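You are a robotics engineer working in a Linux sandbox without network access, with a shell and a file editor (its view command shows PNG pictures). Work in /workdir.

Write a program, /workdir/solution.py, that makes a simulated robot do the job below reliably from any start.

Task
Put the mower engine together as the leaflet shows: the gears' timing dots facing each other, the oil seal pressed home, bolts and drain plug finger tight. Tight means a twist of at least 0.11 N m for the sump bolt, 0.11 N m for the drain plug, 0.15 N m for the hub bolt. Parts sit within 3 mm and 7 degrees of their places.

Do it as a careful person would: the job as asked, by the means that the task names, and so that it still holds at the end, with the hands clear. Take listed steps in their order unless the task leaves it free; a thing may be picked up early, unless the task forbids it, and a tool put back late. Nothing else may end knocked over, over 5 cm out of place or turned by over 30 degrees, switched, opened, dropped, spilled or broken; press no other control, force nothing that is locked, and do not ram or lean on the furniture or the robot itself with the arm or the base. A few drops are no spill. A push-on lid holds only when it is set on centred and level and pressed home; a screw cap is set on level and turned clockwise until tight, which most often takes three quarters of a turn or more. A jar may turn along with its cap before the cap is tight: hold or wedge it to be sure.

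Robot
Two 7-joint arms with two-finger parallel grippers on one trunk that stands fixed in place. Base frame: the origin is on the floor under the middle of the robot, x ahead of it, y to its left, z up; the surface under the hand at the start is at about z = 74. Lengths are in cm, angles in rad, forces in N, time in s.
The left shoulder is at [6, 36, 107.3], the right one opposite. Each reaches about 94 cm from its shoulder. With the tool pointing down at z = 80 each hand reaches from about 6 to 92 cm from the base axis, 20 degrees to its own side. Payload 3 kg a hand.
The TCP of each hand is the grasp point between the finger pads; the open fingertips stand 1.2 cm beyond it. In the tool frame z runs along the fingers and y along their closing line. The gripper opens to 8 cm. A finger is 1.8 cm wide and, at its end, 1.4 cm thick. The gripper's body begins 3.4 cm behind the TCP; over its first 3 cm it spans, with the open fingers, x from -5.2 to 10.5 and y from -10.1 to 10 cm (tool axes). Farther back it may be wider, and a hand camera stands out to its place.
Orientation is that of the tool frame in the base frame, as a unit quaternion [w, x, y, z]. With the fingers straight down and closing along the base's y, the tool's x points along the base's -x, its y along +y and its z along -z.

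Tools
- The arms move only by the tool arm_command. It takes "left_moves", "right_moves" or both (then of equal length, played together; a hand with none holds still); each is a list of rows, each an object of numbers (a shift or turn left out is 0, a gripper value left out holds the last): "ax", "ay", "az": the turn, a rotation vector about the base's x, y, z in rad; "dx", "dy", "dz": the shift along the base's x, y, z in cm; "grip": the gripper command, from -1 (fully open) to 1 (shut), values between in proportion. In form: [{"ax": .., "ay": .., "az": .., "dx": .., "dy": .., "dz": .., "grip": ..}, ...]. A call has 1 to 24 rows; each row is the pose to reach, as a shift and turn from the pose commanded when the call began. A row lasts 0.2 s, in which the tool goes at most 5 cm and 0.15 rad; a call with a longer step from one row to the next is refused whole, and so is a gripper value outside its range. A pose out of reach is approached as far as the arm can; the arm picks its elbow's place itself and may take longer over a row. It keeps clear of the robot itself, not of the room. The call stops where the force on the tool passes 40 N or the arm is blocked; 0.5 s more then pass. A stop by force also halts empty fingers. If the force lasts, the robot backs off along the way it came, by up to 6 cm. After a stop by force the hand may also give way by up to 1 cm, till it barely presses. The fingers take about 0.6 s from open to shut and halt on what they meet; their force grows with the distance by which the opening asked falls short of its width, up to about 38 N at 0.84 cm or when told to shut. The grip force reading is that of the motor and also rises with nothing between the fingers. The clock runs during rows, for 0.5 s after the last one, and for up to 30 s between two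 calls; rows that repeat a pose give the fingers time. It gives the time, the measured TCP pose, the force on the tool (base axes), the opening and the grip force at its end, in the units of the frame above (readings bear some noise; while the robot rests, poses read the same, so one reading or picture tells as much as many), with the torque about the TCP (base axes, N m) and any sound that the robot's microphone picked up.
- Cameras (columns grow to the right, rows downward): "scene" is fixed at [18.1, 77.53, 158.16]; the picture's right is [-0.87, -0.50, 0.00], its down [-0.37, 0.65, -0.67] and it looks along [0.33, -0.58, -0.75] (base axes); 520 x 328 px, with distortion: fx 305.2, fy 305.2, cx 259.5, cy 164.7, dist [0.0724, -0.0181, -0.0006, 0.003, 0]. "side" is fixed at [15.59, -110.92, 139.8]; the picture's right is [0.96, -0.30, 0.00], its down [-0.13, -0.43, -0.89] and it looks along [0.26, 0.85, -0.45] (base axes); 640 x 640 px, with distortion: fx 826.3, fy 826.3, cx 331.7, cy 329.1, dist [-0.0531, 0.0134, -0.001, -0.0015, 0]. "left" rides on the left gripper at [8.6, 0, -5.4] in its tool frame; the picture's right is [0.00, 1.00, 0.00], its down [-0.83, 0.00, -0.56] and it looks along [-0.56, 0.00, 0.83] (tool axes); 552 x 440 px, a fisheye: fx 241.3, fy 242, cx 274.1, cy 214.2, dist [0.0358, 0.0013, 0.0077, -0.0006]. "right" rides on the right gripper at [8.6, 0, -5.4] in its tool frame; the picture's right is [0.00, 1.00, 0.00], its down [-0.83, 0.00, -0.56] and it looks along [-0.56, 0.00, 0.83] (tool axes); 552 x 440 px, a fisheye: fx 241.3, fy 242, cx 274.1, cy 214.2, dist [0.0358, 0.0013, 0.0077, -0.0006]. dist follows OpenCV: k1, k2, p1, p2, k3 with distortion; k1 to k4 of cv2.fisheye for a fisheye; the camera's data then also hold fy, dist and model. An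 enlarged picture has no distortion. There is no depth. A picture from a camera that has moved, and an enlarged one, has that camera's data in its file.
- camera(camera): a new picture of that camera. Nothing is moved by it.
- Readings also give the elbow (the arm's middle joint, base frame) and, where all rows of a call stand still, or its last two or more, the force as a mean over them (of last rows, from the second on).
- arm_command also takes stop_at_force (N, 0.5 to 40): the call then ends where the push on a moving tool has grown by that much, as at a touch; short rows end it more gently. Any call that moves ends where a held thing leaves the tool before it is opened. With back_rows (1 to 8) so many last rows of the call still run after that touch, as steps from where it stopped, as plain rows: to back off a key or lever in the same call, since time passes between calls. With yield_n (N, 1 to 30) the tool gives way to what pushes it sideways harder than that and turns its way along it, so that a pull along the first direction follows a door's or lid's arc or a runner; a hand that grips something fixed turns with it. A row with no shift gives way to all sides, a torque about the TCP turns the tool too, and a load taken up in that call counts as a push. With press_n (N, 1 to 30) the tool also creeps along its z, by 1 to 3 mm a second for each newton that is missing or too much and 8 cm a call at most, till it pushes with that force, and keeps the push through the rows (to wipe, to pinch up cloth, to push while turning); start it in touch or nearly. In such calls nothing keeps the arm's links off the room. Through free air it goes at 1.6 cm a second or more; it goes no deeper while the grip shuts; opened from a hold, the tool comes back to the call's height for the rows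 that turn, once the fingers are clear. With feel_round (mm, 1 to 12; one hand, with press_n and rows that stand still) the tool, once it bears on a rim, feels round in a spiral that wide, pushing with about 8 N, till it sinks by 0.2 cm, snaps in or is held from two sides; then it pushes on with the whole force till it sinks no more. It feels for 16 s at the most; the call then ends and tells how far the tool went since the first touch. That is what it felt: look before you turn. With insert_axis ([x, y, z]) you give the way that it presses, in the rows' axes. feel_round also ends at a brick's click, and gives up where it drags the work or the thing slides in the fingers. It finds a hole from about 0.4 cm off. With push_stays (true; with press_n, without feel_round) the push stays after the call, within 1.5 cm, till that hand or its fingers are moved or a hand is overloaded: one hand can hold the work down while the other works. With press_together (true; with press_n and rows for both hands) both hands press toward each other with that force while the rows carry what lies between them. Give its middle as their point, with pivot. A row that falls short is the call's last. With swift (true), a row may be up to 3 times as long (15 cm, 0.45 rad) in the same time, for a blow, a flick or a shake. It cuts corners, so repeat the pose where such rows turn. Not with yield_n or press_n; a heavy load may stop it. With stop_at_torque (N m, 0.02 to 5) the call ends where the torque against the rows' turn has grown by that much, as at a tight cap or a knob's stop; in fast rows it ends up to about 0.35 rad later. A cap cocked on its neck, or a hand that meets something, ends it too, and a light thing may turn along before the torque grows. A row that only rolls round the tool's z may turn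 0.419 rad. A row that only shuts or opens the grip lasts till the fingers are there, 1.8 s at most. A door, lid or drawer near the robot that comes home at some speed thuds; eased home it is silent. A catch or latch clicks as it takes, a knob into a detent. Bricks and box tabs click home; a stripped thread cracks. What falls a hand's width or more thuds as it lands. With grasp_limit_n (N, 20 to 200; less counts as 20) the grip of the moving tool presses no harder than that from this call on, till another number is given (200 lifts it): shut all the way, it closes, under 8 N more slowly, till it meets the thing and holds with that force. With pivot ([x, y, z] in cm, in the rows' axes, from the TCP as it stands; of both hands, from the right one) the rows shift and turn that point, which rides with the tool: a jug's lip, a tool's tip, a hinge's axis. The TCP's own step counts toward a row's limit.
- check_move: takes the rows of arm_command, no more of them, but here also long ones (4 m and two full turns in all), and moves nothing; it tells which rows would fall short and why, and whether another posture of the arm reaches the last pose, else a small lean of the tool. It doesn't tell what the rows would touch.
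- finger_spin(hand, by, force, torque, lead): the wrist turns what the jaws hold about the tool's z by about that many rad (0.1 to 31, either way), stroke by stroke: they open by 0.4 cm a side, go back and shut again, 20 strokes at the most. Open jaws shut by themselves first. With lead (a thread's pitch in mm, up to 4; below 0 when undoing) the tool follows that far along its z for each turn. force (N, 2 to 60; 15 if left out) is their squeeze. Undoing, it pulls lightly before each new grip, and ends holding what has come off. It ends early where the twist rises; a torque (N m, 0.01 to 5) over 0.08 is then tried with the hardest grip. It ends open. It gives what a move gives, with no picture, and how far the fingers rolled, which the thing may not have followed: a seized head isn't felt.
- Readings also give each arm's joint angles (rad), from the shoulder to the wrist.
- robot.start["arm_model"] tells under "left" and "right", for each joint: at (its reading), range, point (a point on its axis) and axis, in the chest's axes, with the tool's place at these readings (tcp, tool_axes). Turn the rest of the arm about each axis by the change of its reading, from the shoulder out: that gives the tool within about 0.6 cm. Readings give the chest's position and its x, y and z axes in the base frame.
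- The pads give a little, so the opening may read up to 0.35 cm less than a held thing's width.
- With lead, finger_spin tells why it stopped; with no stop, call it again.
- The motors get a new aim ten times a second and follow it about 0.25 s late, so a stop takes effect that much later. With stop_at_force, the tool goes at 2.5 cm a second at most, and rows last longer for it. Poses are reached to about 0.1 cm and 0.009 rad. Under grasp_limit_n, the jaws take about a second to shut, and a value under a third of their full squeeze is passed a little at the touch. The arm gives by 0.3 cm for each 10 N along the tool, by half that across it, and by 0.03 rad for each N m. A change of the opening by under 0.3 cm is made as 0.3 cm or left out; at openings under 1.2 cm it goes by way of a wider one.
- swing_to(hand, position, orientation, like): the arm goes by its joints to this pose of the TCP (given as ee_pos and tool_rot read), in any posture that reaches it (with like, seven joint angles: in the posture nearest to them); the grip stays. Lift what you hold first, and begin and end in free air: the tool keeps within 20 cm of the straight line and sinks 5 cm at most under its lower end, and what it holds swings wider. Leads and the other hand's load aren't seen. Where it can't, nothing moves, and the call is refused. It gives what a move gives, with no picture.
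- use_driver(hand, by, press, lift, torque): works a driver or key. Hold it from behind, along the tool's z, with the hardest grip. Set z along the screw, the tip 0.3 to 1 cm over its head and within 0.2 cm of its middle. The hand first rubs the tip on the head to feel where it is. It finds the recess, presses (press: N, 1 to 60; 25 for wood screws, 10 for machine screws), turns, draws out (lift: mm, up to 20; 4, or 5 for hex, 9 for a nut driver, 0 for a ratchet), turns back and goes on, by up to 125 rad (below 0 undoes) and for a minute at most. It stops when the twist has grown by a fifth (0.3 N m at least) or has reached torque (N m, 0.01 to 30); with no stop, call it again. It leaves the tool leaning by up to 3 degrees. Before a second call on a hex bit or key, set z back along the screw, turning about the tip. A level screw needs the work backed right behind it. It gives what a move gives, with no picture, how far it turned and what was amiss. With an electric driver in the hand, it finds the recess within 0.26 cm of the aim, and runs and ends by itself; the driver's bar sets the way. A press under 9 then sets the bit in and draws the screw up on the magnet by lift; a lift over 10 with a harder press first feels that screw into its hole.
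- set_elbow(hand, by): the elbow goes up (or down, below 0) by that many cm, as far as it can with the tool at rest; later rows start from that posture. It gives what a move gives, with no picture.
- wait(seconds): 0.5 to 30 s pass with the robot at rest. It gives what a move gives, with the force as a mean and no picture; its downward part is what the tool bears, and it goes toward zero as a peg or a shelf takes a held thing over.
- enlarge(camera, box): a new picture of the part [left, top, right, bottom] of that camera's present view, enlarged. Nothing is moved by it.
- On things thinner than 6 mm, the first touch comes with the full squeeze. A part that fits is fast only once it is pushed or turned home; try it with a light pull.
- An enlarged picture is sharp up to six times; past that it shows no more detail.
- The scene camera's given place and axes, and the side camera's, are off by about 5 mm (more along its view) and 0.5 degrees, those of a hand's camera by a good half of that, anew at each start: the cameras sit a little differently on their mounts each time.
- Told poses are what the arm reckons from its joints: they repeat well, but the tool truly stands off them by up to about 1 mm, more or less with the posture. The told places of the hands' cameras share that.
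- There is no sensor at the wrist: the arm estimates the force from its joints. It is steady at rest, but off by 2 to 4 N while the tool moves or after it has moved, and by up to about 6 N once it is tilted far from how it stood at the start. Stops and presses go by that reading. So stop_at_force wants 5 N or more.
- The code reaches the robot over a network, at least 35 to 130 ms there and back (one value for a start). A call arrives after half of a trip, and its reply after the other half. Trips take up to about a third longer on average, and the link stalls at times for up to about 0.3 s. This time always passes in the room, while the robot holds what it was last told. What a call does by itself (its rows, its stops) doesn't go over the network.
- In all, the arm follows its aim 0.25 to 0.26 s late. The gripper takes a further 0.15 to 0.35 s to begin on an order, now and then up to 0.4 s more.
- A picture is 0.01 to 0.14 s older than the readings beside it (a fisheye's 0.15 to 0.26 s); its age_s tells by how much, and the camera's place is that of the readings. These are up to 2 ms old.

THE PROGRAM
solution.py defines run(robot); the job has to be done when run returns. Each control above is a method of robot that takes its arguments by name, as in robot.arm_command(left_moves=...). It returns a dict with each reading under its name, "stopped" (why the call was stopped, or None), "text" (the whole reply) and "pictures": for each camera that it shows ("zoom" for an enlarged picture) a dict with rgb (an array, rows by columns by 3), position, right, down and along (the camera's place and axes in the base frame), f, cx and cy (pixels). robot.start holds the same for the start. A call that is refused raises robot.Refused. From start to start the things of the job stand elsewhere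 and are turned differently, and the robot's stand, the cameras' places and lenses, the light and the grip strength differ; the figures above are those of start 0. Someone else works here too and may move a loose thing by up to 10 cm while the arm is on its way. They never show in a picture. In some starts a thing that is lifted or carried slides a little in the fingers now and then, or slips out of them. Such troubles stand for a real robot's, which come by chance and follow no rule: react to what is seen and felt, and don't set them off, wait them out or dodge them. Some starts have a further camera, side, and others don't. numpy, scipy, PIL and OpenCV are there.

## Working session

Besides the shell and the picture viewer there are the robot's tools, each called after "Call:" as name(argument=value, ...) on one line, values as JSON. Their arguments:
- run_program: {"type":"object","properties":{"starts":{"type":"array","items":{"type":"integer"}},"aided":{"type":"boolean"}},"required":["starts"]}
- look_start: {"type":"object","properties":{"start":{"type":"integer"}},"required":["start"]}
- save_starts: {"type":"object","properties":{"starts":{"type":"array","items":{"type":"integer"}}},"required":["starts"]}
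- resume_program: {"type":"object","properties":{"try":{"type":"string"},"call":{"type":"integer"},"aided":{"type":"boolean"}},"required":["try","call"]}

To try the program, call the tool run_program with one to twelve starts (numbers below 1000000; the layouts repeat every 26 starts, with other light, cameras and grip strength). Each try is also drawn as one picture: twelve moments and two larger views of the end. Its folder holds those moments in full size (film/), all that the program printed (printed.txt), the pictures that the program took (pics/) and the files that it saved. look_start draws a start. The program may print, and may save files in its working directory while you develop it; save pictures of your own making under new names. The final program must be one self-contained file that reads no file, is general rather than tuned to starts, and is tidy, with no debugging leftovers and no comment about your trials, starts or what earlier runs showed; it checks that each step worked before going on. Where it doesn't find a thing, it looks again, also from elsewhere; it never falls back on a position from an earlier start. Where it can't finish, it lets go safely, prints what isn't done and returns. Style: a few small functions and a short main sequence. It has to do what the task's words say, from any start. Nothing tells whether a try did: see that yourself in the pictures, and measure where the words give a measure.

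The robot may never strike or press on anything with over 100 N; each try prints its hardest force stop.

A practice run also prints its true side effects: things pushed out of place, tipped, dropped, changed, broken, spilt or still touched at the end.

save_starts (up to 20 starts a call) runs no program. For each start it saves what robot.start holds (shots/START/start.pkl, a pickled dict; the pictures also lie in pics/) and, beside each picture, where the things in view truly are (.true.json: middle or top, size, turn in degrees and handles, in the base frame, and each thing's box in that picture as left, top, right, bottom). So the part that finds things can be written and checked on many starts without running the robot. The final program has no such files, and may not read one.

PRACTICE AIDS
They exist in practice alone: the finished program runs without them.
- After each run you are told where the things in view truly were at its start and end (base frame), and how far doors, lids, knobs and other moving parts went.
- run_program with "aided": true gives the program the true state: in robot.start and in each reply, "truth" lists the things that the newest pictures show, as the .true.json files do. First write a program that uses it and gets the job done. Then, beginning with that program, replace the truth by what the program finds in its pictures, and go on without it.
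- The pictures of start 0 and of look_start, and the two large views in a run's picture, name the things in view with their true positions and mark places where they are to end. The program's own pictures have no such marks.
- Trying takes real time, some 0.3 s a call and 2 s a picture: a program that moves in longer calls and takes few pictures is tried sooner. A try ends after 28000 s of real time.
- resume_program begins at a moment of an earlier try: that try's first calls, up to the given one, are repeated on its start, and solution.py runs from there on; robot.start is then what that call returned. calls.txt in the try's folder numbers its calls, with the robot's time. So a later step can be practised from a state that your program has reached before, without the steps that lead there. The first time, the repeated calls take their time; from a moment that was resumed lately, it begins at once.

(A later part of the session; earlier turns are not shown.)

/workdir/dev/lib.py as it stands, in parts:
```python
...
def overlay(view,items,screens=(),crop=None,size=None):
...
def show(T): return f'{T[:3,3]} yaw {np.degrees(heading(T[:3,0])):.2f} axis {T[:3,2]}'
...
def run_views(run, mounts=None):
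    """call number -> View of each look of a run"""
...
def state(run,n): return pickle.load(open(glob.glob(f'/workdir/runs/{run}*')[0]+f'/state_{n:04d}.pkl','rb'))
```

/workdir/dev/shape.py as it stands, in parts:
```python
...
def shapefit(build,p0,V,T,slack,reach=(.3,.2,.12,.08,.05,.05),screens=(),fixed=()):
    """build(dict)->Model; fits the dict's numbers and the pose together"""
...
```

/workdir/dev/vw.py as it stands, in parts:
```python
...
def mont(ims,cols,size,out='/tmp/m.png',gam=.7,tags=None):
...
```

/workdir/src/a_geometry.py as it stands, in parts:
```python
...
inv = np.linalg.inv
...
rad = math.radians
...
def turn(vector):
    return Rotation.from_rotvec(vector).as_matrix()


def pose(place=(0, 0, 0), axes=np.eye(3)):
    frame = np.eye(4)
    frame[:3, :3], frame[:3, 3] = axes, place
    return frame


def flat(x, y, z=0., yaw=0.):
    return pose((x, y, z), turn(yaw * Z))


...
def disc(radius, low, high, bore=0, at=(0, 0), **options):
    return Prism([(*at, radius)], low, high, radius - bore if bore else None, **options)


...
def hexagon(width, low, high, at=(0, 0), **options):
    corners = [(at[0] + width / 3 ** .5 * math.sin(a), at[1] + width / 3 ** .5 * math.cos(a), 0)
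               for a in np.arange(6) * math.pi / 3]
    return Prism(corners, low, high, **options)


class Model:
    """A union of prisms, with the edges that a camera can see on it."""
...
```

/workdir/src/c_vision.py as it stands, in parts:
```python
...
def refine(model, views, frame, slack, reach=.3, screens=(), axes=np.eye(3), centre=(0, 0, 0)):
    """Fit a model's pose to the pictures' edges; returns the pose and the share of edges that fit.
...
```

View /tmp/m.png

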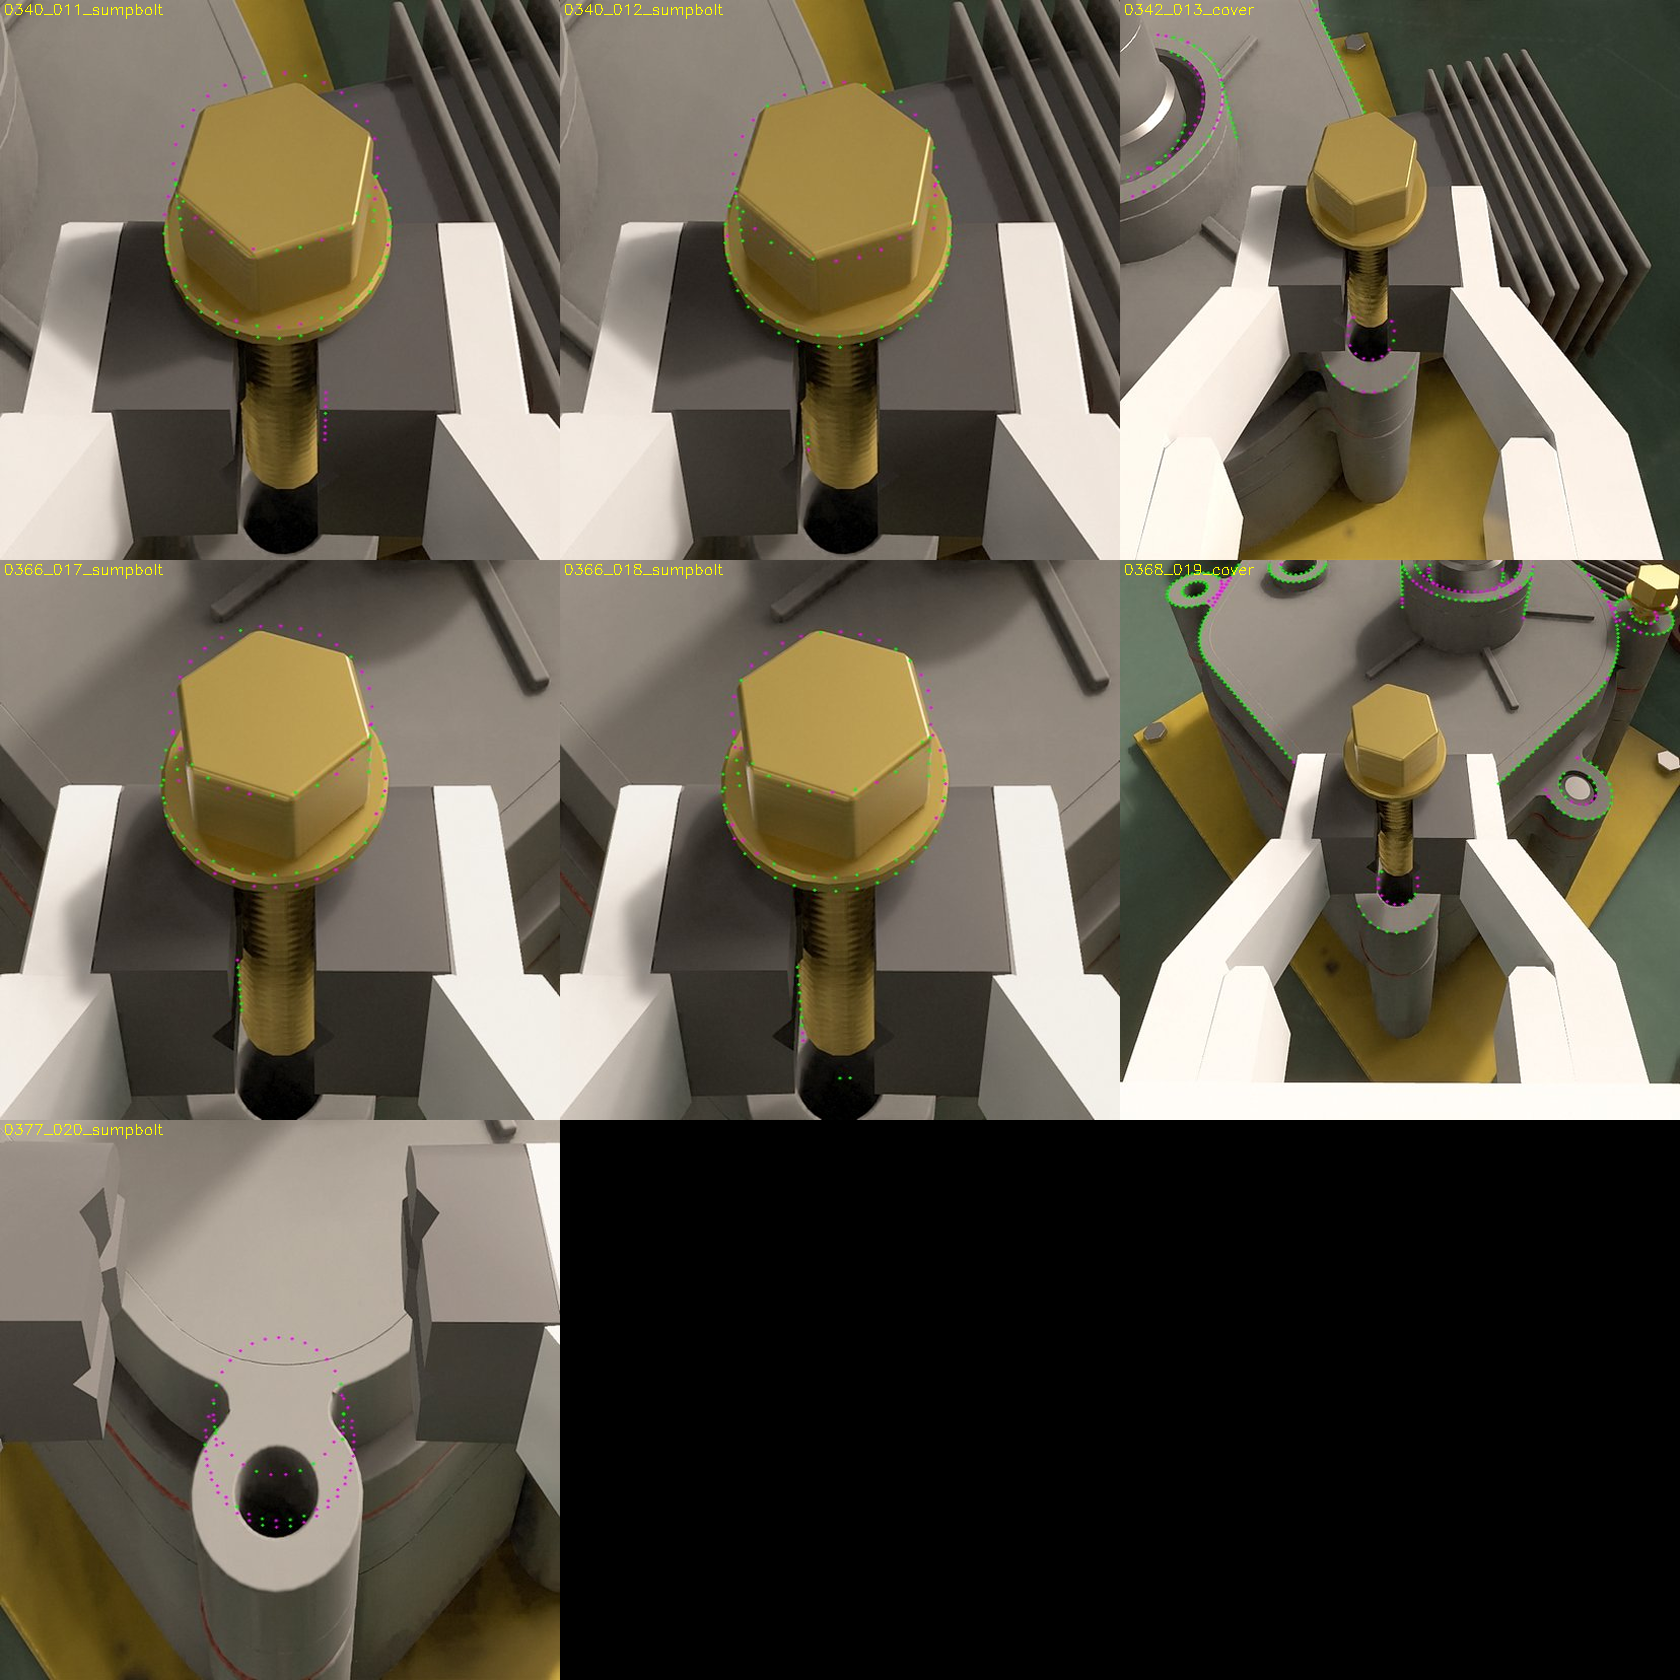

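```bash
cd /workdir && cat > dev/q2.py <<'E'
from shape import *
V=run_views('017'); st=state('017',350); B=st['bench']
def build(p): return Model([disc(p['rt'],0,p['c'],seen='bottom'),disc(p['r'],p['c'],p['L'],seen='side bottom'),disc(p['rf'],p['L'],p['t'],seen='top bottom'),hexagon(p['w'],p['t'],p['H'],seen='top bottom')],.08)
p0=dict(rt=.27,c=.2,r=.39,L=4.2,rf=.84,t=4.35,w=1.3,H=5.16); ims=[]
for ns,at,hd in (((325,328,317),(-15.61,-37.05,.4),-150.7),((353,356,318),(-19.72,-27.52,.42),12.8),((378,381,320),(-13.9,-8.38,.42),-57)):
    vs=[V[n] for n in ns]; T0=B@flat(*at,rad(hd))@pose(axes=turn(rad(83.5)*Y))
    fits=[refine(build(p0),vs,T0@flat(0,0,0,rad(r)),(.1,.1,.1,.1,.03,.03),.12,axes=turn(rad(hd)*Z),centre=(0,0,3))[::-1] for r in range(0,60,10)]
    s,T=max(fits,key=lambda f:f[0]); print([round(f[0],2) for f in fits])
    p,T=shapefit(build,p0,vs,T,(.1,.1,.1,.05,.05,.05),reach=(.1,.08,.05,.04,.04)); print(show(inv(B)@T))
    ims+=[overlay(v,[(build(p),T)],crop=1.1) for v in vs[:2]]
mont(ims,3,600)
E
cd dev; python3 q2.py
```

```text
[np.float64(0.77), np.float64(0.77), np.float64(0.77), np.float64(0.76), np.float64(0.74), np.float64(0.74)]
{'rt': 0.237, 'c': 0.239, 'r': 0.375, 'L': 4.184, 'rf': 0.837, 't': 4.369, 'w': 1.25, 'H': 5.171} weak: [] [ 37.355 -34.287  74.532] yaw -77.50 axis [-0.865 -0.49   0.106]
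[-15.636 -37.04    0.455] yaw -77.50 axis [-0.865 -0.49   0.106]
[np.float64(0.83), np.float64(0.8), np.float64(0.8), np.float64(0.84), np.float64(0.84), np.float64(0.84)]
{'rt': 0.132, 'c': 0.265, 'r': 0.39, 'L': 4.208, 'rf': 0.839, 't': 4.387, 'w': 1.268, 'H': 5.19} weak: [] [ 33.295 -24.765  74.589] yaw 95.67 axis [0.972 0.213 0.104]
[-19.696 -27.518   0.512] yaw 95.67 axis [0.972 0.213 0.104]
[np.float64(0.72), np.float64(0.72), np.float64(0.72), np.float64(0.72), np.float64(0.71), np.float64(0.72)]
{'rt': 0.286, 'c': 0.25, 'r': 0.369, 'L': 4.222, 'rf': 0.84, 't': 4.387, 'w': 1.215, 'H': 5.222} weak: ['w'] [39.052 -5.632 74.333] yaw 23.61 axis [ 0.55  -0.828  0.106]
[-13.939  -8.385   0.255] yaw 23.61 axis [ 0.55  -0.828  0.106]
```

View /tmp/m.png

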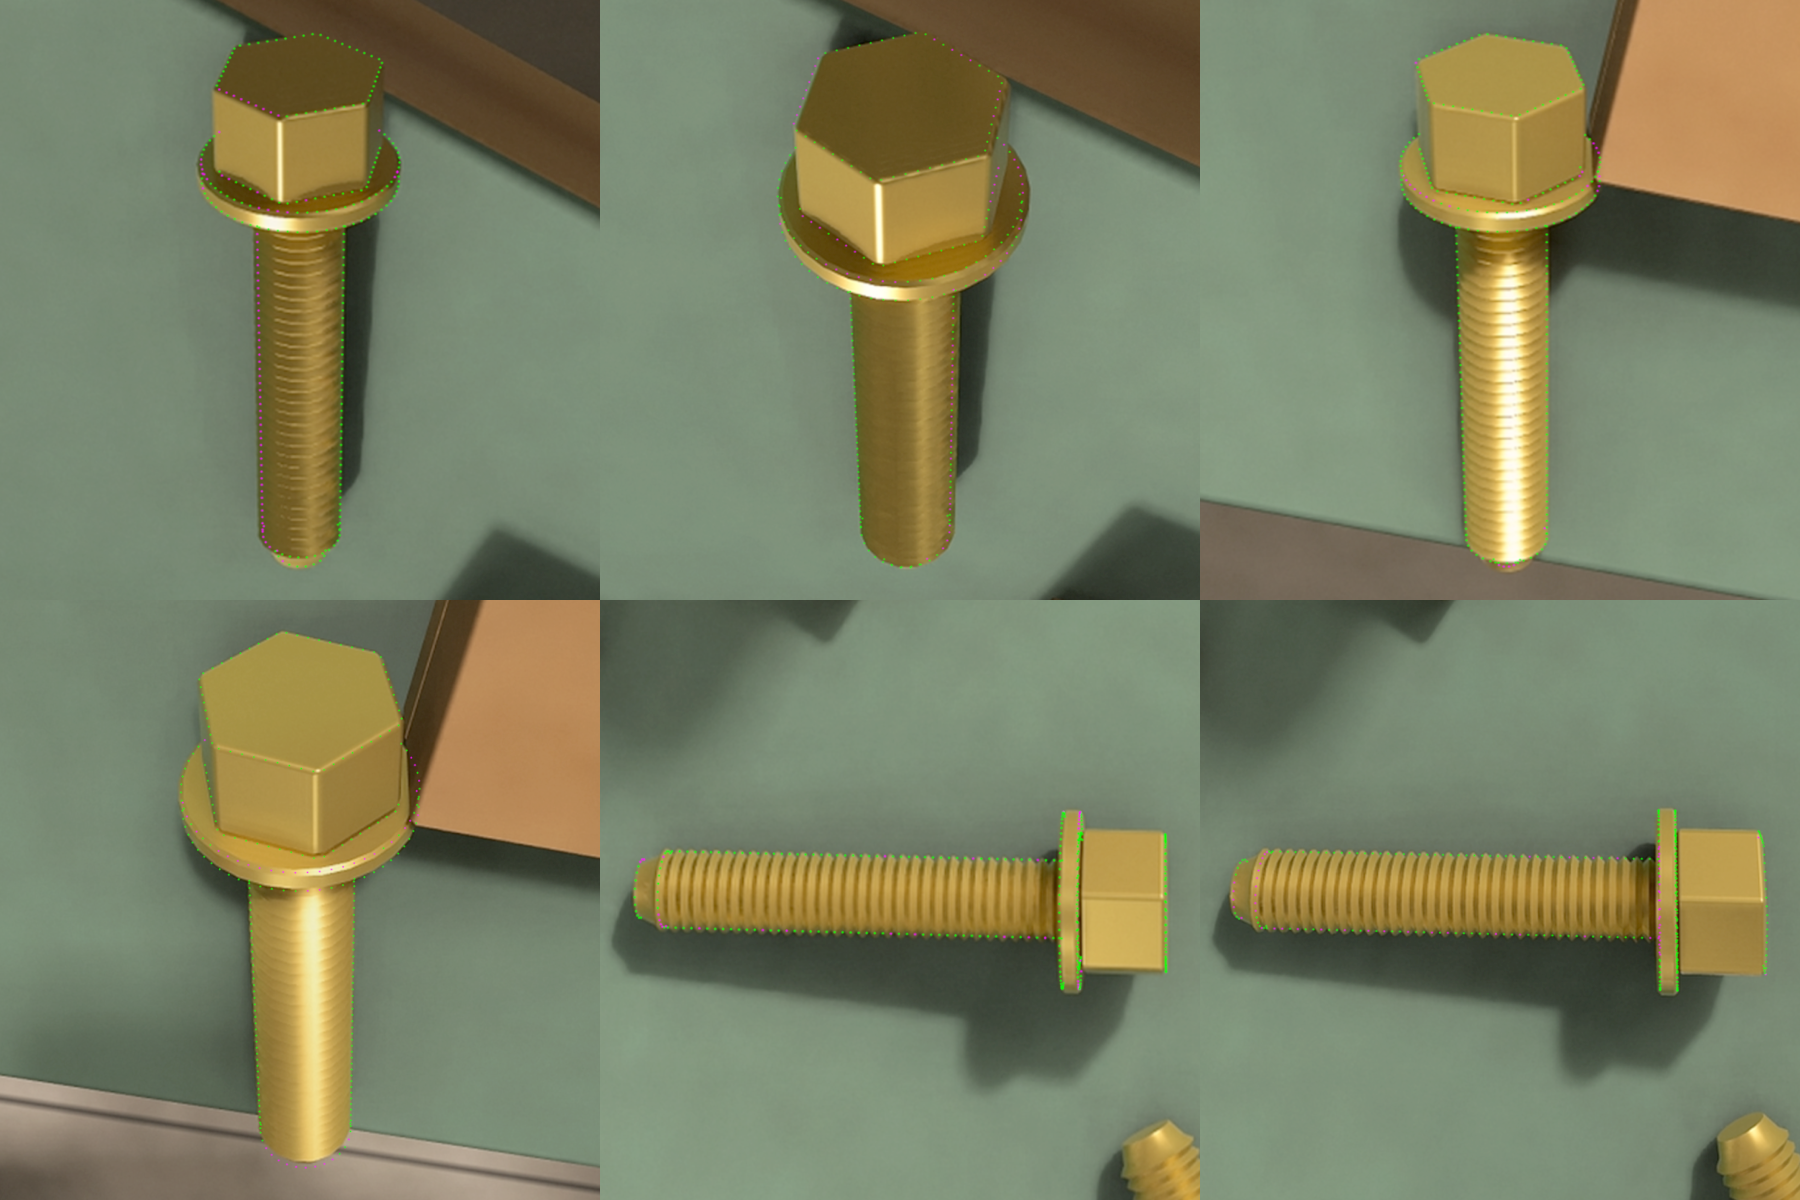

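```bash
cd /workdir && ls -la . src dev && wc -l src/*.py dev/*.py
```

```text
.:
total 100
drwxr-xr-x  8 agent agent  4096 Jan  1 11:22 .
drwxr-xr-x 22 root  root   4096 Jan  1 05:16 ..
drwxr-xr-x  2 agent agent  4096 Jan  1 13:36 dev
drwxr-xr-x  2 agent agent  4096 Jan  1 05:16 pics
drwxr-xr-x 21 agent agent  4096 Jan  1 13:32 runs
drwxr-xr-x 15 agent agent  4096 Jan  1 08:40 shots
-rw-r--r--  1 agent agent 63260 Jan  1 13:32 solution.py
drwxr-xr-x  2 agent agent  4096 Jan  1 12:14 src
drwxr-xr-x  3 agent agent  4096 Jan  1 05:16 start0

dev:
total 184
drwxr-xr-x 2 agent agent 4096 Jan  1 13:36 .
drwxr-xr-x 8 agent agent 4096 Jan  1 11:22 ..
-rw-r--r-- 1 agent agent 3784 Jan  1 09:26 ba.py
-rw-r--r-- 1 agent agent 5467 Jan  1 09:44 base.py
-rw-r--r-- 1 agent agent  420 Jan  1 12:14 build.py
-rw-r--r-- 1 agent agent  360 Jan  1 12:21 fits.py
-rw-r--r-- 1 agent agent 1097 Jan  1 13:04 guess0.py
-rw-r--r-- 1 agent agent  584 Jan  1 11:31 k1.py
-rw-r--r-- 1 agent agent 2702 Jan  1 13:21 lib.py
-rwxr-xr-x 1 agent agent  375 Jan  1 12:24 log.sh
-rw-r--r-- 1 agent agent  757 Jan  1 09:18 mont.py
-rw-r--r-- 1 agent agent 1090 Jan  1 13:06 near.py
-rw-r--r-- 1 agent agent  779 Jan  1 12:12 p1.py
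-rw-r--r-- 1 agent agent 1048 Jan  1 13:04 p2.py
-rw-r--r-- 1 agent agent 1192 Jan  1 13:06 p3.py
-rw-r--r-- 1 agent agent 5212 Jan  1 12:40 prelude.py
-rw-r--r-- 1 agent agent  520 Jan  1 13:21 q1.py
-rw-r--r-- 1 agent agent  976 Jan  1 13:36 q2.py
-rw-r--r-- 1 agent agent 2726 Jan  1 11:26 shape.py
-rw-r--r-- 1 agent agent  578 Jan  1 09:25 t1.py
-rw-r--r-- 1 agent agent 1570 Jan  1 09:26 t2.py
-rw-r--r-- 1 agent agent 1113 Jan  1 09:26 t3.py
-rw-r--r-- 1 agent agent 1325 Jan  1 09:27 t4.py
-rw-r--r-- 1 agent agent 1123 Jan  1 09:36 t5.py
-rw-r--r-- 1 agent agent 1632 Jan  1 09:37 t6.py
-rw-r--r-- 1 agent agent  547 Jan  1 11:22 v1.py
-rw-r--r-- 1 agent agent 1470 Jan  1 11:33 v10.py
-rw-r--r-- 1 agent agent 1090 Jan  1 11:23 v2.py
-rw-r--r-- 1 agent agent 1516 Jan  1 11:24 v3.py
-rw-r--r-- 1 agent agent 2902 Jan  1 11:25 v4.py
-rw-r--r-- 1 agent agent  173 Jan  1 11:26 v5.py
-rw-r--r-- 1 agent agent 1736 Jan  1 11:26 v6.py
-rw-r--r-- 1 agent agent  264 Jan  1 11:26 v7.py
-rw-r--r-- 1 agent agent 1524 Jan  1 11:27 v8.py
-rw-r--r-- 1 agent agent  457 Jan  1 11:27 v9.py
-rw-r--r-- 1 agent agent 1006 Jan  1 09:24 vw.py
-rw-r--r-- 1 agent agent 3677 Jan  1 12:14 x1.py
-rw-r--r-- 1 agent agent 1120 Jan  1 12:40 x2.py
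-rw-r--r-- 1 agent agent  924 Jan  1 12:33 x3.py
-rw-r--r-- 1 agent agent  407 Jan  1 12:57 x4.py
-rw-r--r-- 1 agent agent 1496 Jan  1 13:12 x5.py
-rw-r--r-- 1 agent agent 1375 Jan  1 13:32 x6.py
-rw-r--r-- 1 agent agent  357 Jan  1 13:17 x7.py
-rw-r--r-- 1 agent agent 1019 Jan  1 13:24 x8.py

src:
total 76
drwxr-xr-x 2 agent agent  4096 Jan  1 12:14 .
drwxr-xr-x 8 agent agent  4096 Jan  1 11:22 ..
-rw-r--r-- 1 agent agent  9026 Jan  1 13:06 a_geometry.py
-rw-r--r-- 1 agent agent  4971 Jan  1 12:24 b_models.py
-rw-r--r-- 1 agent agent  8004 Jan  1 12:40 c_vision.py
-rw-r--r-- 1 agent agent  8235 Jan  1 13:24 d_arms.py
-rw-r--r-- 1 agent agent 14384 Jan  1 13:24 e_planning.py
-rw-r--r-- 1 agent agent  8336 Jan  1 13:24 f_handling.py
   220 src/a_geometry.py
    79 src/b_models.py
   158 src/c_vision.py
   159 src/d_arms.py
   267 src/e_planning.py
   158 src/f_handling.py
    72 dev/ba.py
   105 dev/base.py
     5 dev/build.py
     7 dev/fits.py
    15 dev/guess0.py
    10 dev/k1.py
    51 dev/lib.py
    16 dev/mont.py
    23 dev/near.py
    14 dev/p1.py
    18 dev/p2.py
    21 dev/p3.py
    75 dev/prelude.py
    11 dev/q1.py
    11 dev/q2.py
    48 dev/shape.py
     8 dev/t1.py
    26 dev/t2.py
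    19 dev/t3.py
    22 dev/t4.py
    15 dev/t5.py
    23 dev/t6.py
     8 dev/v1.py
     8 dev/v10.py
    12 dev/v2.py
    18 dev/v3.py
    28 dev/v4.py
     4 dev/v5.py
    19 dev/v6.py
     6 dev/v7.py
    28 dev/v8.py
    10 dev/v9.py
    17 dev/vw.py
    59 dev/x1.py
    17 dev/x2.py
    15 dev/x3.py
     9 dev/x4.py
    23 dev/x5.py
    26 dev/x6.py
     6 dev/x7.py
    17 dev/x8.py
  1986 total
```

```bash
cd /workdir && cat src/a_geometry.py src/b_models.py
```

```text
"""Assemble the mower engine in the order of its leaflet.

Every part is a small model made of upright prisms. The models are fitted to the edges in the hand
cameras' pictures, and the same prisms keep the hands clear of the bench. Lengths are in cm.
"""
import collections
import functools
import itertools
import math

import cv2
import numpy as np
from scipy.spatial.transform import Rotation

inv = np.linalg.inv
norm = np.linalg.norm
rad = math.radians
X, Y, Z = np.eye(3)


# ------------------------------------------------------------------------------------- geometry

def turn(vector):
    return Rotation.from_rotvec(vector).as_matrix()


def pose(place=(0, 0, 0), axes=np.eye(3)):
    frame = np.eye(4)
    frame[:3, :3], frame[:3, 3] = axes, place
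    return frame


def flat(x, y, z=0., yaw=0.):
    return pose((x, y, z), turn(yaw * Z))


def shifted(frame, shift):
    return pose(frame[:3, 3] + shift, frame[:3, :3])


def turned(frame, vector, centre):
    """The frame turned by a rotation vector about a point."""
    rotation = turn(vector)
    return pose(centre + rotation @ (frame[:3, 3] - centre), rotation @ frame[:3, :3])


def carry(frame, points):
    return np.asarray(points) @ frame[:3, :3].T + frame[:3, 3]


def rotation_between(start, end):
    return Rotation.from_matrix(end[:3, :3] @ start[:3, :3].T).as_rotvec()


def heading(vector):
    return math.atan2(vector[1], vector[0])


def wrap(angle, period=2 * math.pi):
    return (angle + period / 2) % period - period / 2


def unit(vectors):
    return vectors / (norm(vectors, axis=-1, keepdims=True) + 1e-12)


def tilt_of(frame):
    return math.acos(np.clip(frame[2, 2], -1, 1))


def grid(*ranges):
    return np.array(list(itertools.product(*ranges)), float)


def hull(circles, steps):
    angles = (np.arange(steps) + .5) * 2 * math.pi / steps
    ring = np.c_[np.cos(angles), np.sin(angles)]
    points = (circles[:, None, :2] + circles[:, None, 2:] * ring).reshape(-1, 2)
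    return cv2.convexHull(points.astype('f4'))[:, 0].astype(float)


class Prism:
    """An upright solid over the hull of circles (x, y, r); with a wall thickness it is hollow."""

    def __init__(self, circles, low, high, wall=None, seen='top bottom side'):
        self.circles = np.array(circles, float).reshape(-1, 3)
        self.low, self.high, self.wall, self.seen = low, high, wall, seen
        corners = hull(self.circles, 24)
        sides = np.roll(corners, -1, 0) - corners
        self.normals = unit(np.c_[sides[:, 1], -sides[:, 0]])
        self.offsets = (self.circles[:, :2] @ self.normals.T + self.circles[:, 2:]).max(0)
        self.middle = (corners.min(0) + corners.max(0)) / 2
        self.radius = norm(corners - self.middle, axis=1).max()

    def beside(self, points):
        """Level distance from the outer outline."""
        if len(self.circles) == 1:
            return norm(points[..., :2] - self.circles[0, :2], axis=-1) - self.circles[0, 2]
        return (points[..., :2] @ self.normals.T - self.offsets).max(-1)

    def distance(self, points):
        side = self.beside(points)
        if self.wall:
            side = np.maximum(side, -side - self.wall)
        end = np.maximum(points[..., 2] - self.high, self.low - points[..., 2])
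        return np.hypot(np.maximum(side, 0), np.maximum(end, 0)) + np.minimum(np.maximum(side, end), 0)

    def hides(self, points, eye, skin=.025):
        ray = eye - points
        planes = np.r_[np.c_[self.normals, 0 * self.offsets], [Z, -Z]]
        room = np.r_[self.offsets, self.high, -self.low] - skin - points @ planes.T
        rate = ray @ planes.T + 1e-12
        enter = np.where(rate < 0, room / rate, 0).max(1, initial=0)
        leave = np.where(rate > 0, room / rate, 1).min(1, initial=1)
        hidden = enter < leave
        if self.wall:
            ends = points + np.stack([enter, leave])[..., None] * ray
            hidden &= self.beside(ends).max(0) > skin - self.wall
        return hidden

    def outlines(self, spacing):
        """Points along the outer and the inner outline, with normals that point into the air."""
        for inset, sign in ((0, 1), (self.wall, -1))[:2 if self.wall else 1]:
            corners = hull(self.circles - [0, 0, inset], 96)
            corners = np.r_[corners, corners[:1]]
            length = np.r_[0, np.cumsum(norm(np.diff(corners, axis=0), axis=1))]
            count = max(16, int(length[-1] / spacing))
            at = (np.arange(count) + .5) * length[-1] / count
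            point, ahead, behind = (np.c_[np.interp(at + d, length, corners[:, 0]),
                                          np.interp(at + d, length, corners[:, 1]), 0 * at] for d in (0, .02, -.02))
            yield point, sign * np.cross(unit(ahead - behind), Z)


class Gear(Prism):
    """A toothed disc; flank lists (radius, half width) from a tooth's root to its tip."""

    def __init__(self, count, first, flank, low, high):
        super().__init__([(0, 0, flank[-1][0] - .1)], low, high, seen='top')
        self.count, self.first, self.flank = count, first, np.array(flank)

    def outlines(self, spacing):
        side = np.c_[self.flank, 0 * self.flank[:, 0]]
        side = np.r_[side * [1, -1, 1], side[::-1]]
        point, normal = (side[1:] + side[:-1]) / 2, np.cross(unit(side[1:] - side[:-1]), Z)
        turns = turn((self.first + np.arange(self.count) * 2 * math.pi / self.count)[:, None] * Z)
        yield (point @ turns.mT).reshape(-1, 3), (normal @ turns.mT).reshape(-1, 3)


def disc(radius, low, high, bore=0, at=(0, 0), **options):
    return Prism([(*at, radius)], low, high, radius - bore if bore else None, **options)


def box(x0, x1, y0, y1, low, high, **options):
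    return Prism([(x, y, 0) for x in (x0, x1) for y in (y0, y1)], low, high, **options)


def hexagon(width, low, high, at=(0, 0), **options):
    corners = [(at[0] + width / 3 ** .5 * math.sin(a), at[1] + width / 3 ** .5 * math.cos(a), 0)
               for a in np.arange(6) * math.pi / 3]
    return Prism(corners, low, high, **options)


class Model:
    """A union of prisms, with the edges that a camera can see on it."""

    def __init__(self, prisms, spacing=.15):
        self.prisms, self.spacing = prisms, spacing
        self.height = max(prism.high for prism in prisms)
        self.radius = max(norm(prism.middle) + prism.radius for prism in prisms)

    def distance(self, points):
        return np.min([prism.distance(points) for prism in self.prisms], 0)

    def bare(self, points, owner):
        return np.all([(prism is owner) | (prism.distance(points) > 0) for prism in self.prisms], 0)

    def hides(self, points, eye):
        return np.any([prism.hides(points, eye) for prism in self.prisms], 0)

    def creases(self):
        found = [np.zeros((0, 9))]
        for prism in self.prisms:
            for point, normal in prism.outlines(self.spacing):
                for name, z, inward in (('top', prism.high, -Z), ('bottom', prism.low, Z)):
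                    if name in prism.seen:
                        edge = point + z * Z
                        bare = self.bare(edge + .03 * (normal + inward), prism)
                        found.append(np.c_[edge, np.cross(Z, normal), edge - .1 * normal][bare])
        return np.concatenate(found)

    def edges(self, eye):
        """Rows of (point, tangent, a spot on the material beside it) that are visible from eye."""
        found = [self.creases]
        for prism in self.prisms:
            x, y, radius = prism.circles[0]
            away = math.hypot(eye[0] - x, eye[1] - y)
            if 'side' in prism.seen and len(prism.circles) == 1 and away > 1.5 * radius:
                heights = np.arange(prism.low + self.spacing / 2, prism.high, self.spacing)
                for sign in (-1, 1):
                    angle = heading((eye[0] - x, eye[1] - y)) + sign * math.acos(radius / away)
                    normal = np.array([math.cos(angle), math.sin(angle), 0])
                    edge = np.array([x, y, 0]) + radius * normal + heights[:, None] * Z
                    bare = self.bare(edge + .03 * normal, prism)
                    found.append(np.c_[edge, np.tile(Z, (len(edge), 1)), edge - .15 * normal][bare])
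        found = np.concatenate(found)
        return found[~self.hides(found[:, :3], eye)]

    def skin(self, spacing):
        """Points spread over the outer surface."""
        found = []
        for prism in self.prisms:
            rim = next(prism.outlines(spacing))[0]
            rim = np.r_[rim, np.c_[prism.circles[:, :2], 0 * prism.circles[:, 2]]]
            heights = np.linspace(prism.low, prism.high, 2 + int((prism.high - prism.low) / spacing))
            found += [rim + z * Z for z in heights]
            axis = np.arange(-prism.radius, prism.radius, spacing)
            lid = np.array([(*(prism.middle + (x, y)), 0) for x in axis for y in axis])
            found += [lid[prism.beside(lid) < 0] + z * Z for z in (prism.low, prism.high)]
        return np.concatenate(found)


# --------------------------------------------------------------------------------------- models
# The bench frame has its origin on the bench top under the crankshaft; the cylinder points along x.

BOLT_HOLES = [(-8.03, -4.90), (4.50, 8.965), (4.29, -4.81), (-6.30, 7.866)]
DOWEL_HOLES = [(-1.924, -6.307), (-.872, 11.05)]
CAM, GOVERNOR, STRAINER, DRAIN = (0, 5.4), (-5.01, 4.04), (-5.39, -2.40), (-2.98, 5.79)


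def wall(grown=0.):
    return [(*at, radius + grown) for at, radius in
            (((0, 0), 5.79), (CAM, 5.08), (GOVERNOR, 3.18), (STRAINER, 2.98))]


def ears(holes, radius, high, bore):
    return [disc(radius, 0, high, bore, at, seen='top') for at in holes]


PLATE = box(-10.18, 8.37, -8.38, 12.77, 0, .6, seen='')
CRANK = [disc(1.25, 7, 13.9, seen='side'), disc(1.1, 13.9, 18., seen='side'), disc(.96, 18., 18.15, .61, seen='top')]
CASE = Model([Prism(wall(), 0, 8, .78, seen='top'), *ears(BOLT_HOLES, .985, 8, .435), *ears(DOWEL_HOLES, .985, 8, .53),
              *CRANK, PLATE, disc(4, 0, 6.25, seen=''), disc(1.5, 0, 7, seen=''),
              disc(1.44, 0, 7.22, 1.17, STRAINER, seen='top'), disc(.8, 0, 7, at=GOVERNOR, seen=''),
              disc(.35, 7, 10, at=GOVERNOR, seen='side'),
              box(5.6, 8.5, -3, 3, 0, 7, seen=''), box(8.3, 12.3, -4, 4, 0, 7.6, seen=''),
              *(disc(.55, 0, 1.1, at=(x, y), seen='') for x in (-9.48, 7.67) for y in (-7.68, 12.07))], .25)
RACKS = Model([box(-7.7, -4.2, -39.2, -19.4, 0, 4.75), box(-15.2, -11.7, -35.4, -27.3, 0, 1.35),
               box(-1.2, 2.3, -16.2, -12.4, 0, 3.), box(7, 10.6, 29.4, 33, 0, 2.1),
               box(4.8, 5.9, -36.8, -16.8, 0, 1.2), box(11.1, 12.2, -36.8, -16.8, 0, 1.2),
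               box(5.9, 11.1, -27.6, -26, 0, .4), disc(1.7, 0, 1.4, at=(-13.5, -21.3)),
               disc(1.2, 0, 2.2, at=(-13.5, -21.3))], .4)


def flange_bolt(radius, length, tip, flange, head, top):
    return Model([disc(tip, 0, .25, seen='bottom'), disc(radius, .25, length, seen='side'),
                  disc(flange, length, length + .17, seen='top bottom'), disc(head, length, top, seen='top side')])


MODELS = {
    'crank gear': Model([Gear(18, rad(10), [(1.577, .164), (1.8, .134), (1.98, .06)], 0, 1.2),
                         disc(1.554, 1.2, 2.19, 1.267, seen='top side')]),
    'camshaft': Model([disc(.7, 0, 4.7, seen=''), disc(1.3, 1.6, 4.7, seen=''),
                       Gear(36, rad(5), [(3.33, .174), (3.6, .132), (3.767, .048)], 4.7, 5.8),
                       disc(.72, 5.8, 7.85, seen='top side'), disc(.525, 7.85, 8, seen='top')], .1),
    'strainer': Model([disc(.92, 0, .08, seen=''), disc(1, .08, 2.92), disc(.92, 2.92, 3, seen='top')], .1),
    'governor gear': Model([Gear(16, 0, [(1.377, .152), (1.6, .119), (1.773, .057)], 0, 1.17),
                            disc(.796, 1.17, 2.05, .374)], .1),
    'washer': Model([disc(1.9, 0, .3, 1.28)]),
    'spool': Model([disc(1, 0, .23), disc(.65, .23, 1.31), disc(.55, 1.31, 1.41, seen='top')], .1),
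    'dowel': Model([disc(.35, 0, .15, seen=''), disc(.5, .15, 2.25), disc(.35, 2.25, 2.4, seen='top')], .08),
    'gasket': Model([Prism(wall(.04), 0, .12, .87, seen='top'), *ears(BOLT_HOLES, 1.02, .12, .43),
                     *ears(DOWEL_HOLES, 1.02, .12, .5)], .25),
    'cover': Model([Prism(wall(-.4), 0, 2.96, seen='top'), Prism(wall(), 0, 1.06, seen=''),
                    *ears(BOLT_HOLES, .985, 2.96, .453), *ears(DOWEL_HOLES, .985, 1.06, .537),
                    disc(2.18, 2.96, 5.28, 1.77, seen='top side'), disc(1.9, 2.96, 4.65, 1.27, seen='top'),
                    disc(1.08, 2.96, 3.46, .65, DRAIN, seen='top')], .2),
    'sump bolt': flange_bolt(.39, 4.2, .25, .84, .71, 5.16),
    'drain plug': Model([disc(.6, 0, 1.2, seen='side bottom'), disc(1.14, 1.2, 1.37, seen='top bottom'),
                         hexagon(1.68, 1.37, 2.15, seen='top')], .1),
    'seal': Model([disc(1.69, 0, .92, 1.27)]),
    'pulley': Model([disc(2.4, 0, .15, 1.125, seen='bottom'), disc(1.6, .15, 1.65, 1.125, seen=''),
                     disc(2.4, 1.65, 1.8, 1.125, seen='top')]),
    'hub': Model([disc(1.6, 0, 2.45, 1.125, seen='bottom side'), disc(2.6, 2.45, 3.12, .53),
                  disc(2.52, 3.12, 3.2, .62, seen='top')]),
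    'hub bolt': flange_bolt(.48, 2.3, .35, 1.1, .87, 3.4),
}

HAND_BODY = [box(-2.1, 2.1, -10.1, 10.1, -5, -3.4), box(-2.6, 2.6, -10.1, 10.1, -7, -5),
             box(-3.15, 3.15, -10.1, 10.1, -10.5, -7), box(-5.25, -2, -1.7, 1.7, -8.2, -4.4)]
HAND_REAR = [box(8.3, 10.9, -1.3, 1.3, -6, -4.8), box(7.5, 10.9, -1.3, 1.3, -8.4, -6), box(3, 7.5, -.8, .8, -9.8, -7.),
             disc(4.4, -16, -10.5), box(-3, 3, -8.5, -2, -14.5, -10.7)]
BODY_SKIN = Model(HAND_BODY + HAND_REAR).skin(.9)


def fingers(opening):
    steps = ((0, 1.4, -.6, 1.2), (.3, 2.1, -1.5, -.6), (.8, 2.7, -3.4, -1.5))
    return [box(-.9, .9, side * (opening / 2 + inner), side * (opening / 2 + outer), low, high)
            for side in (-1, 1) for inner, outer, low, high in steps]
```

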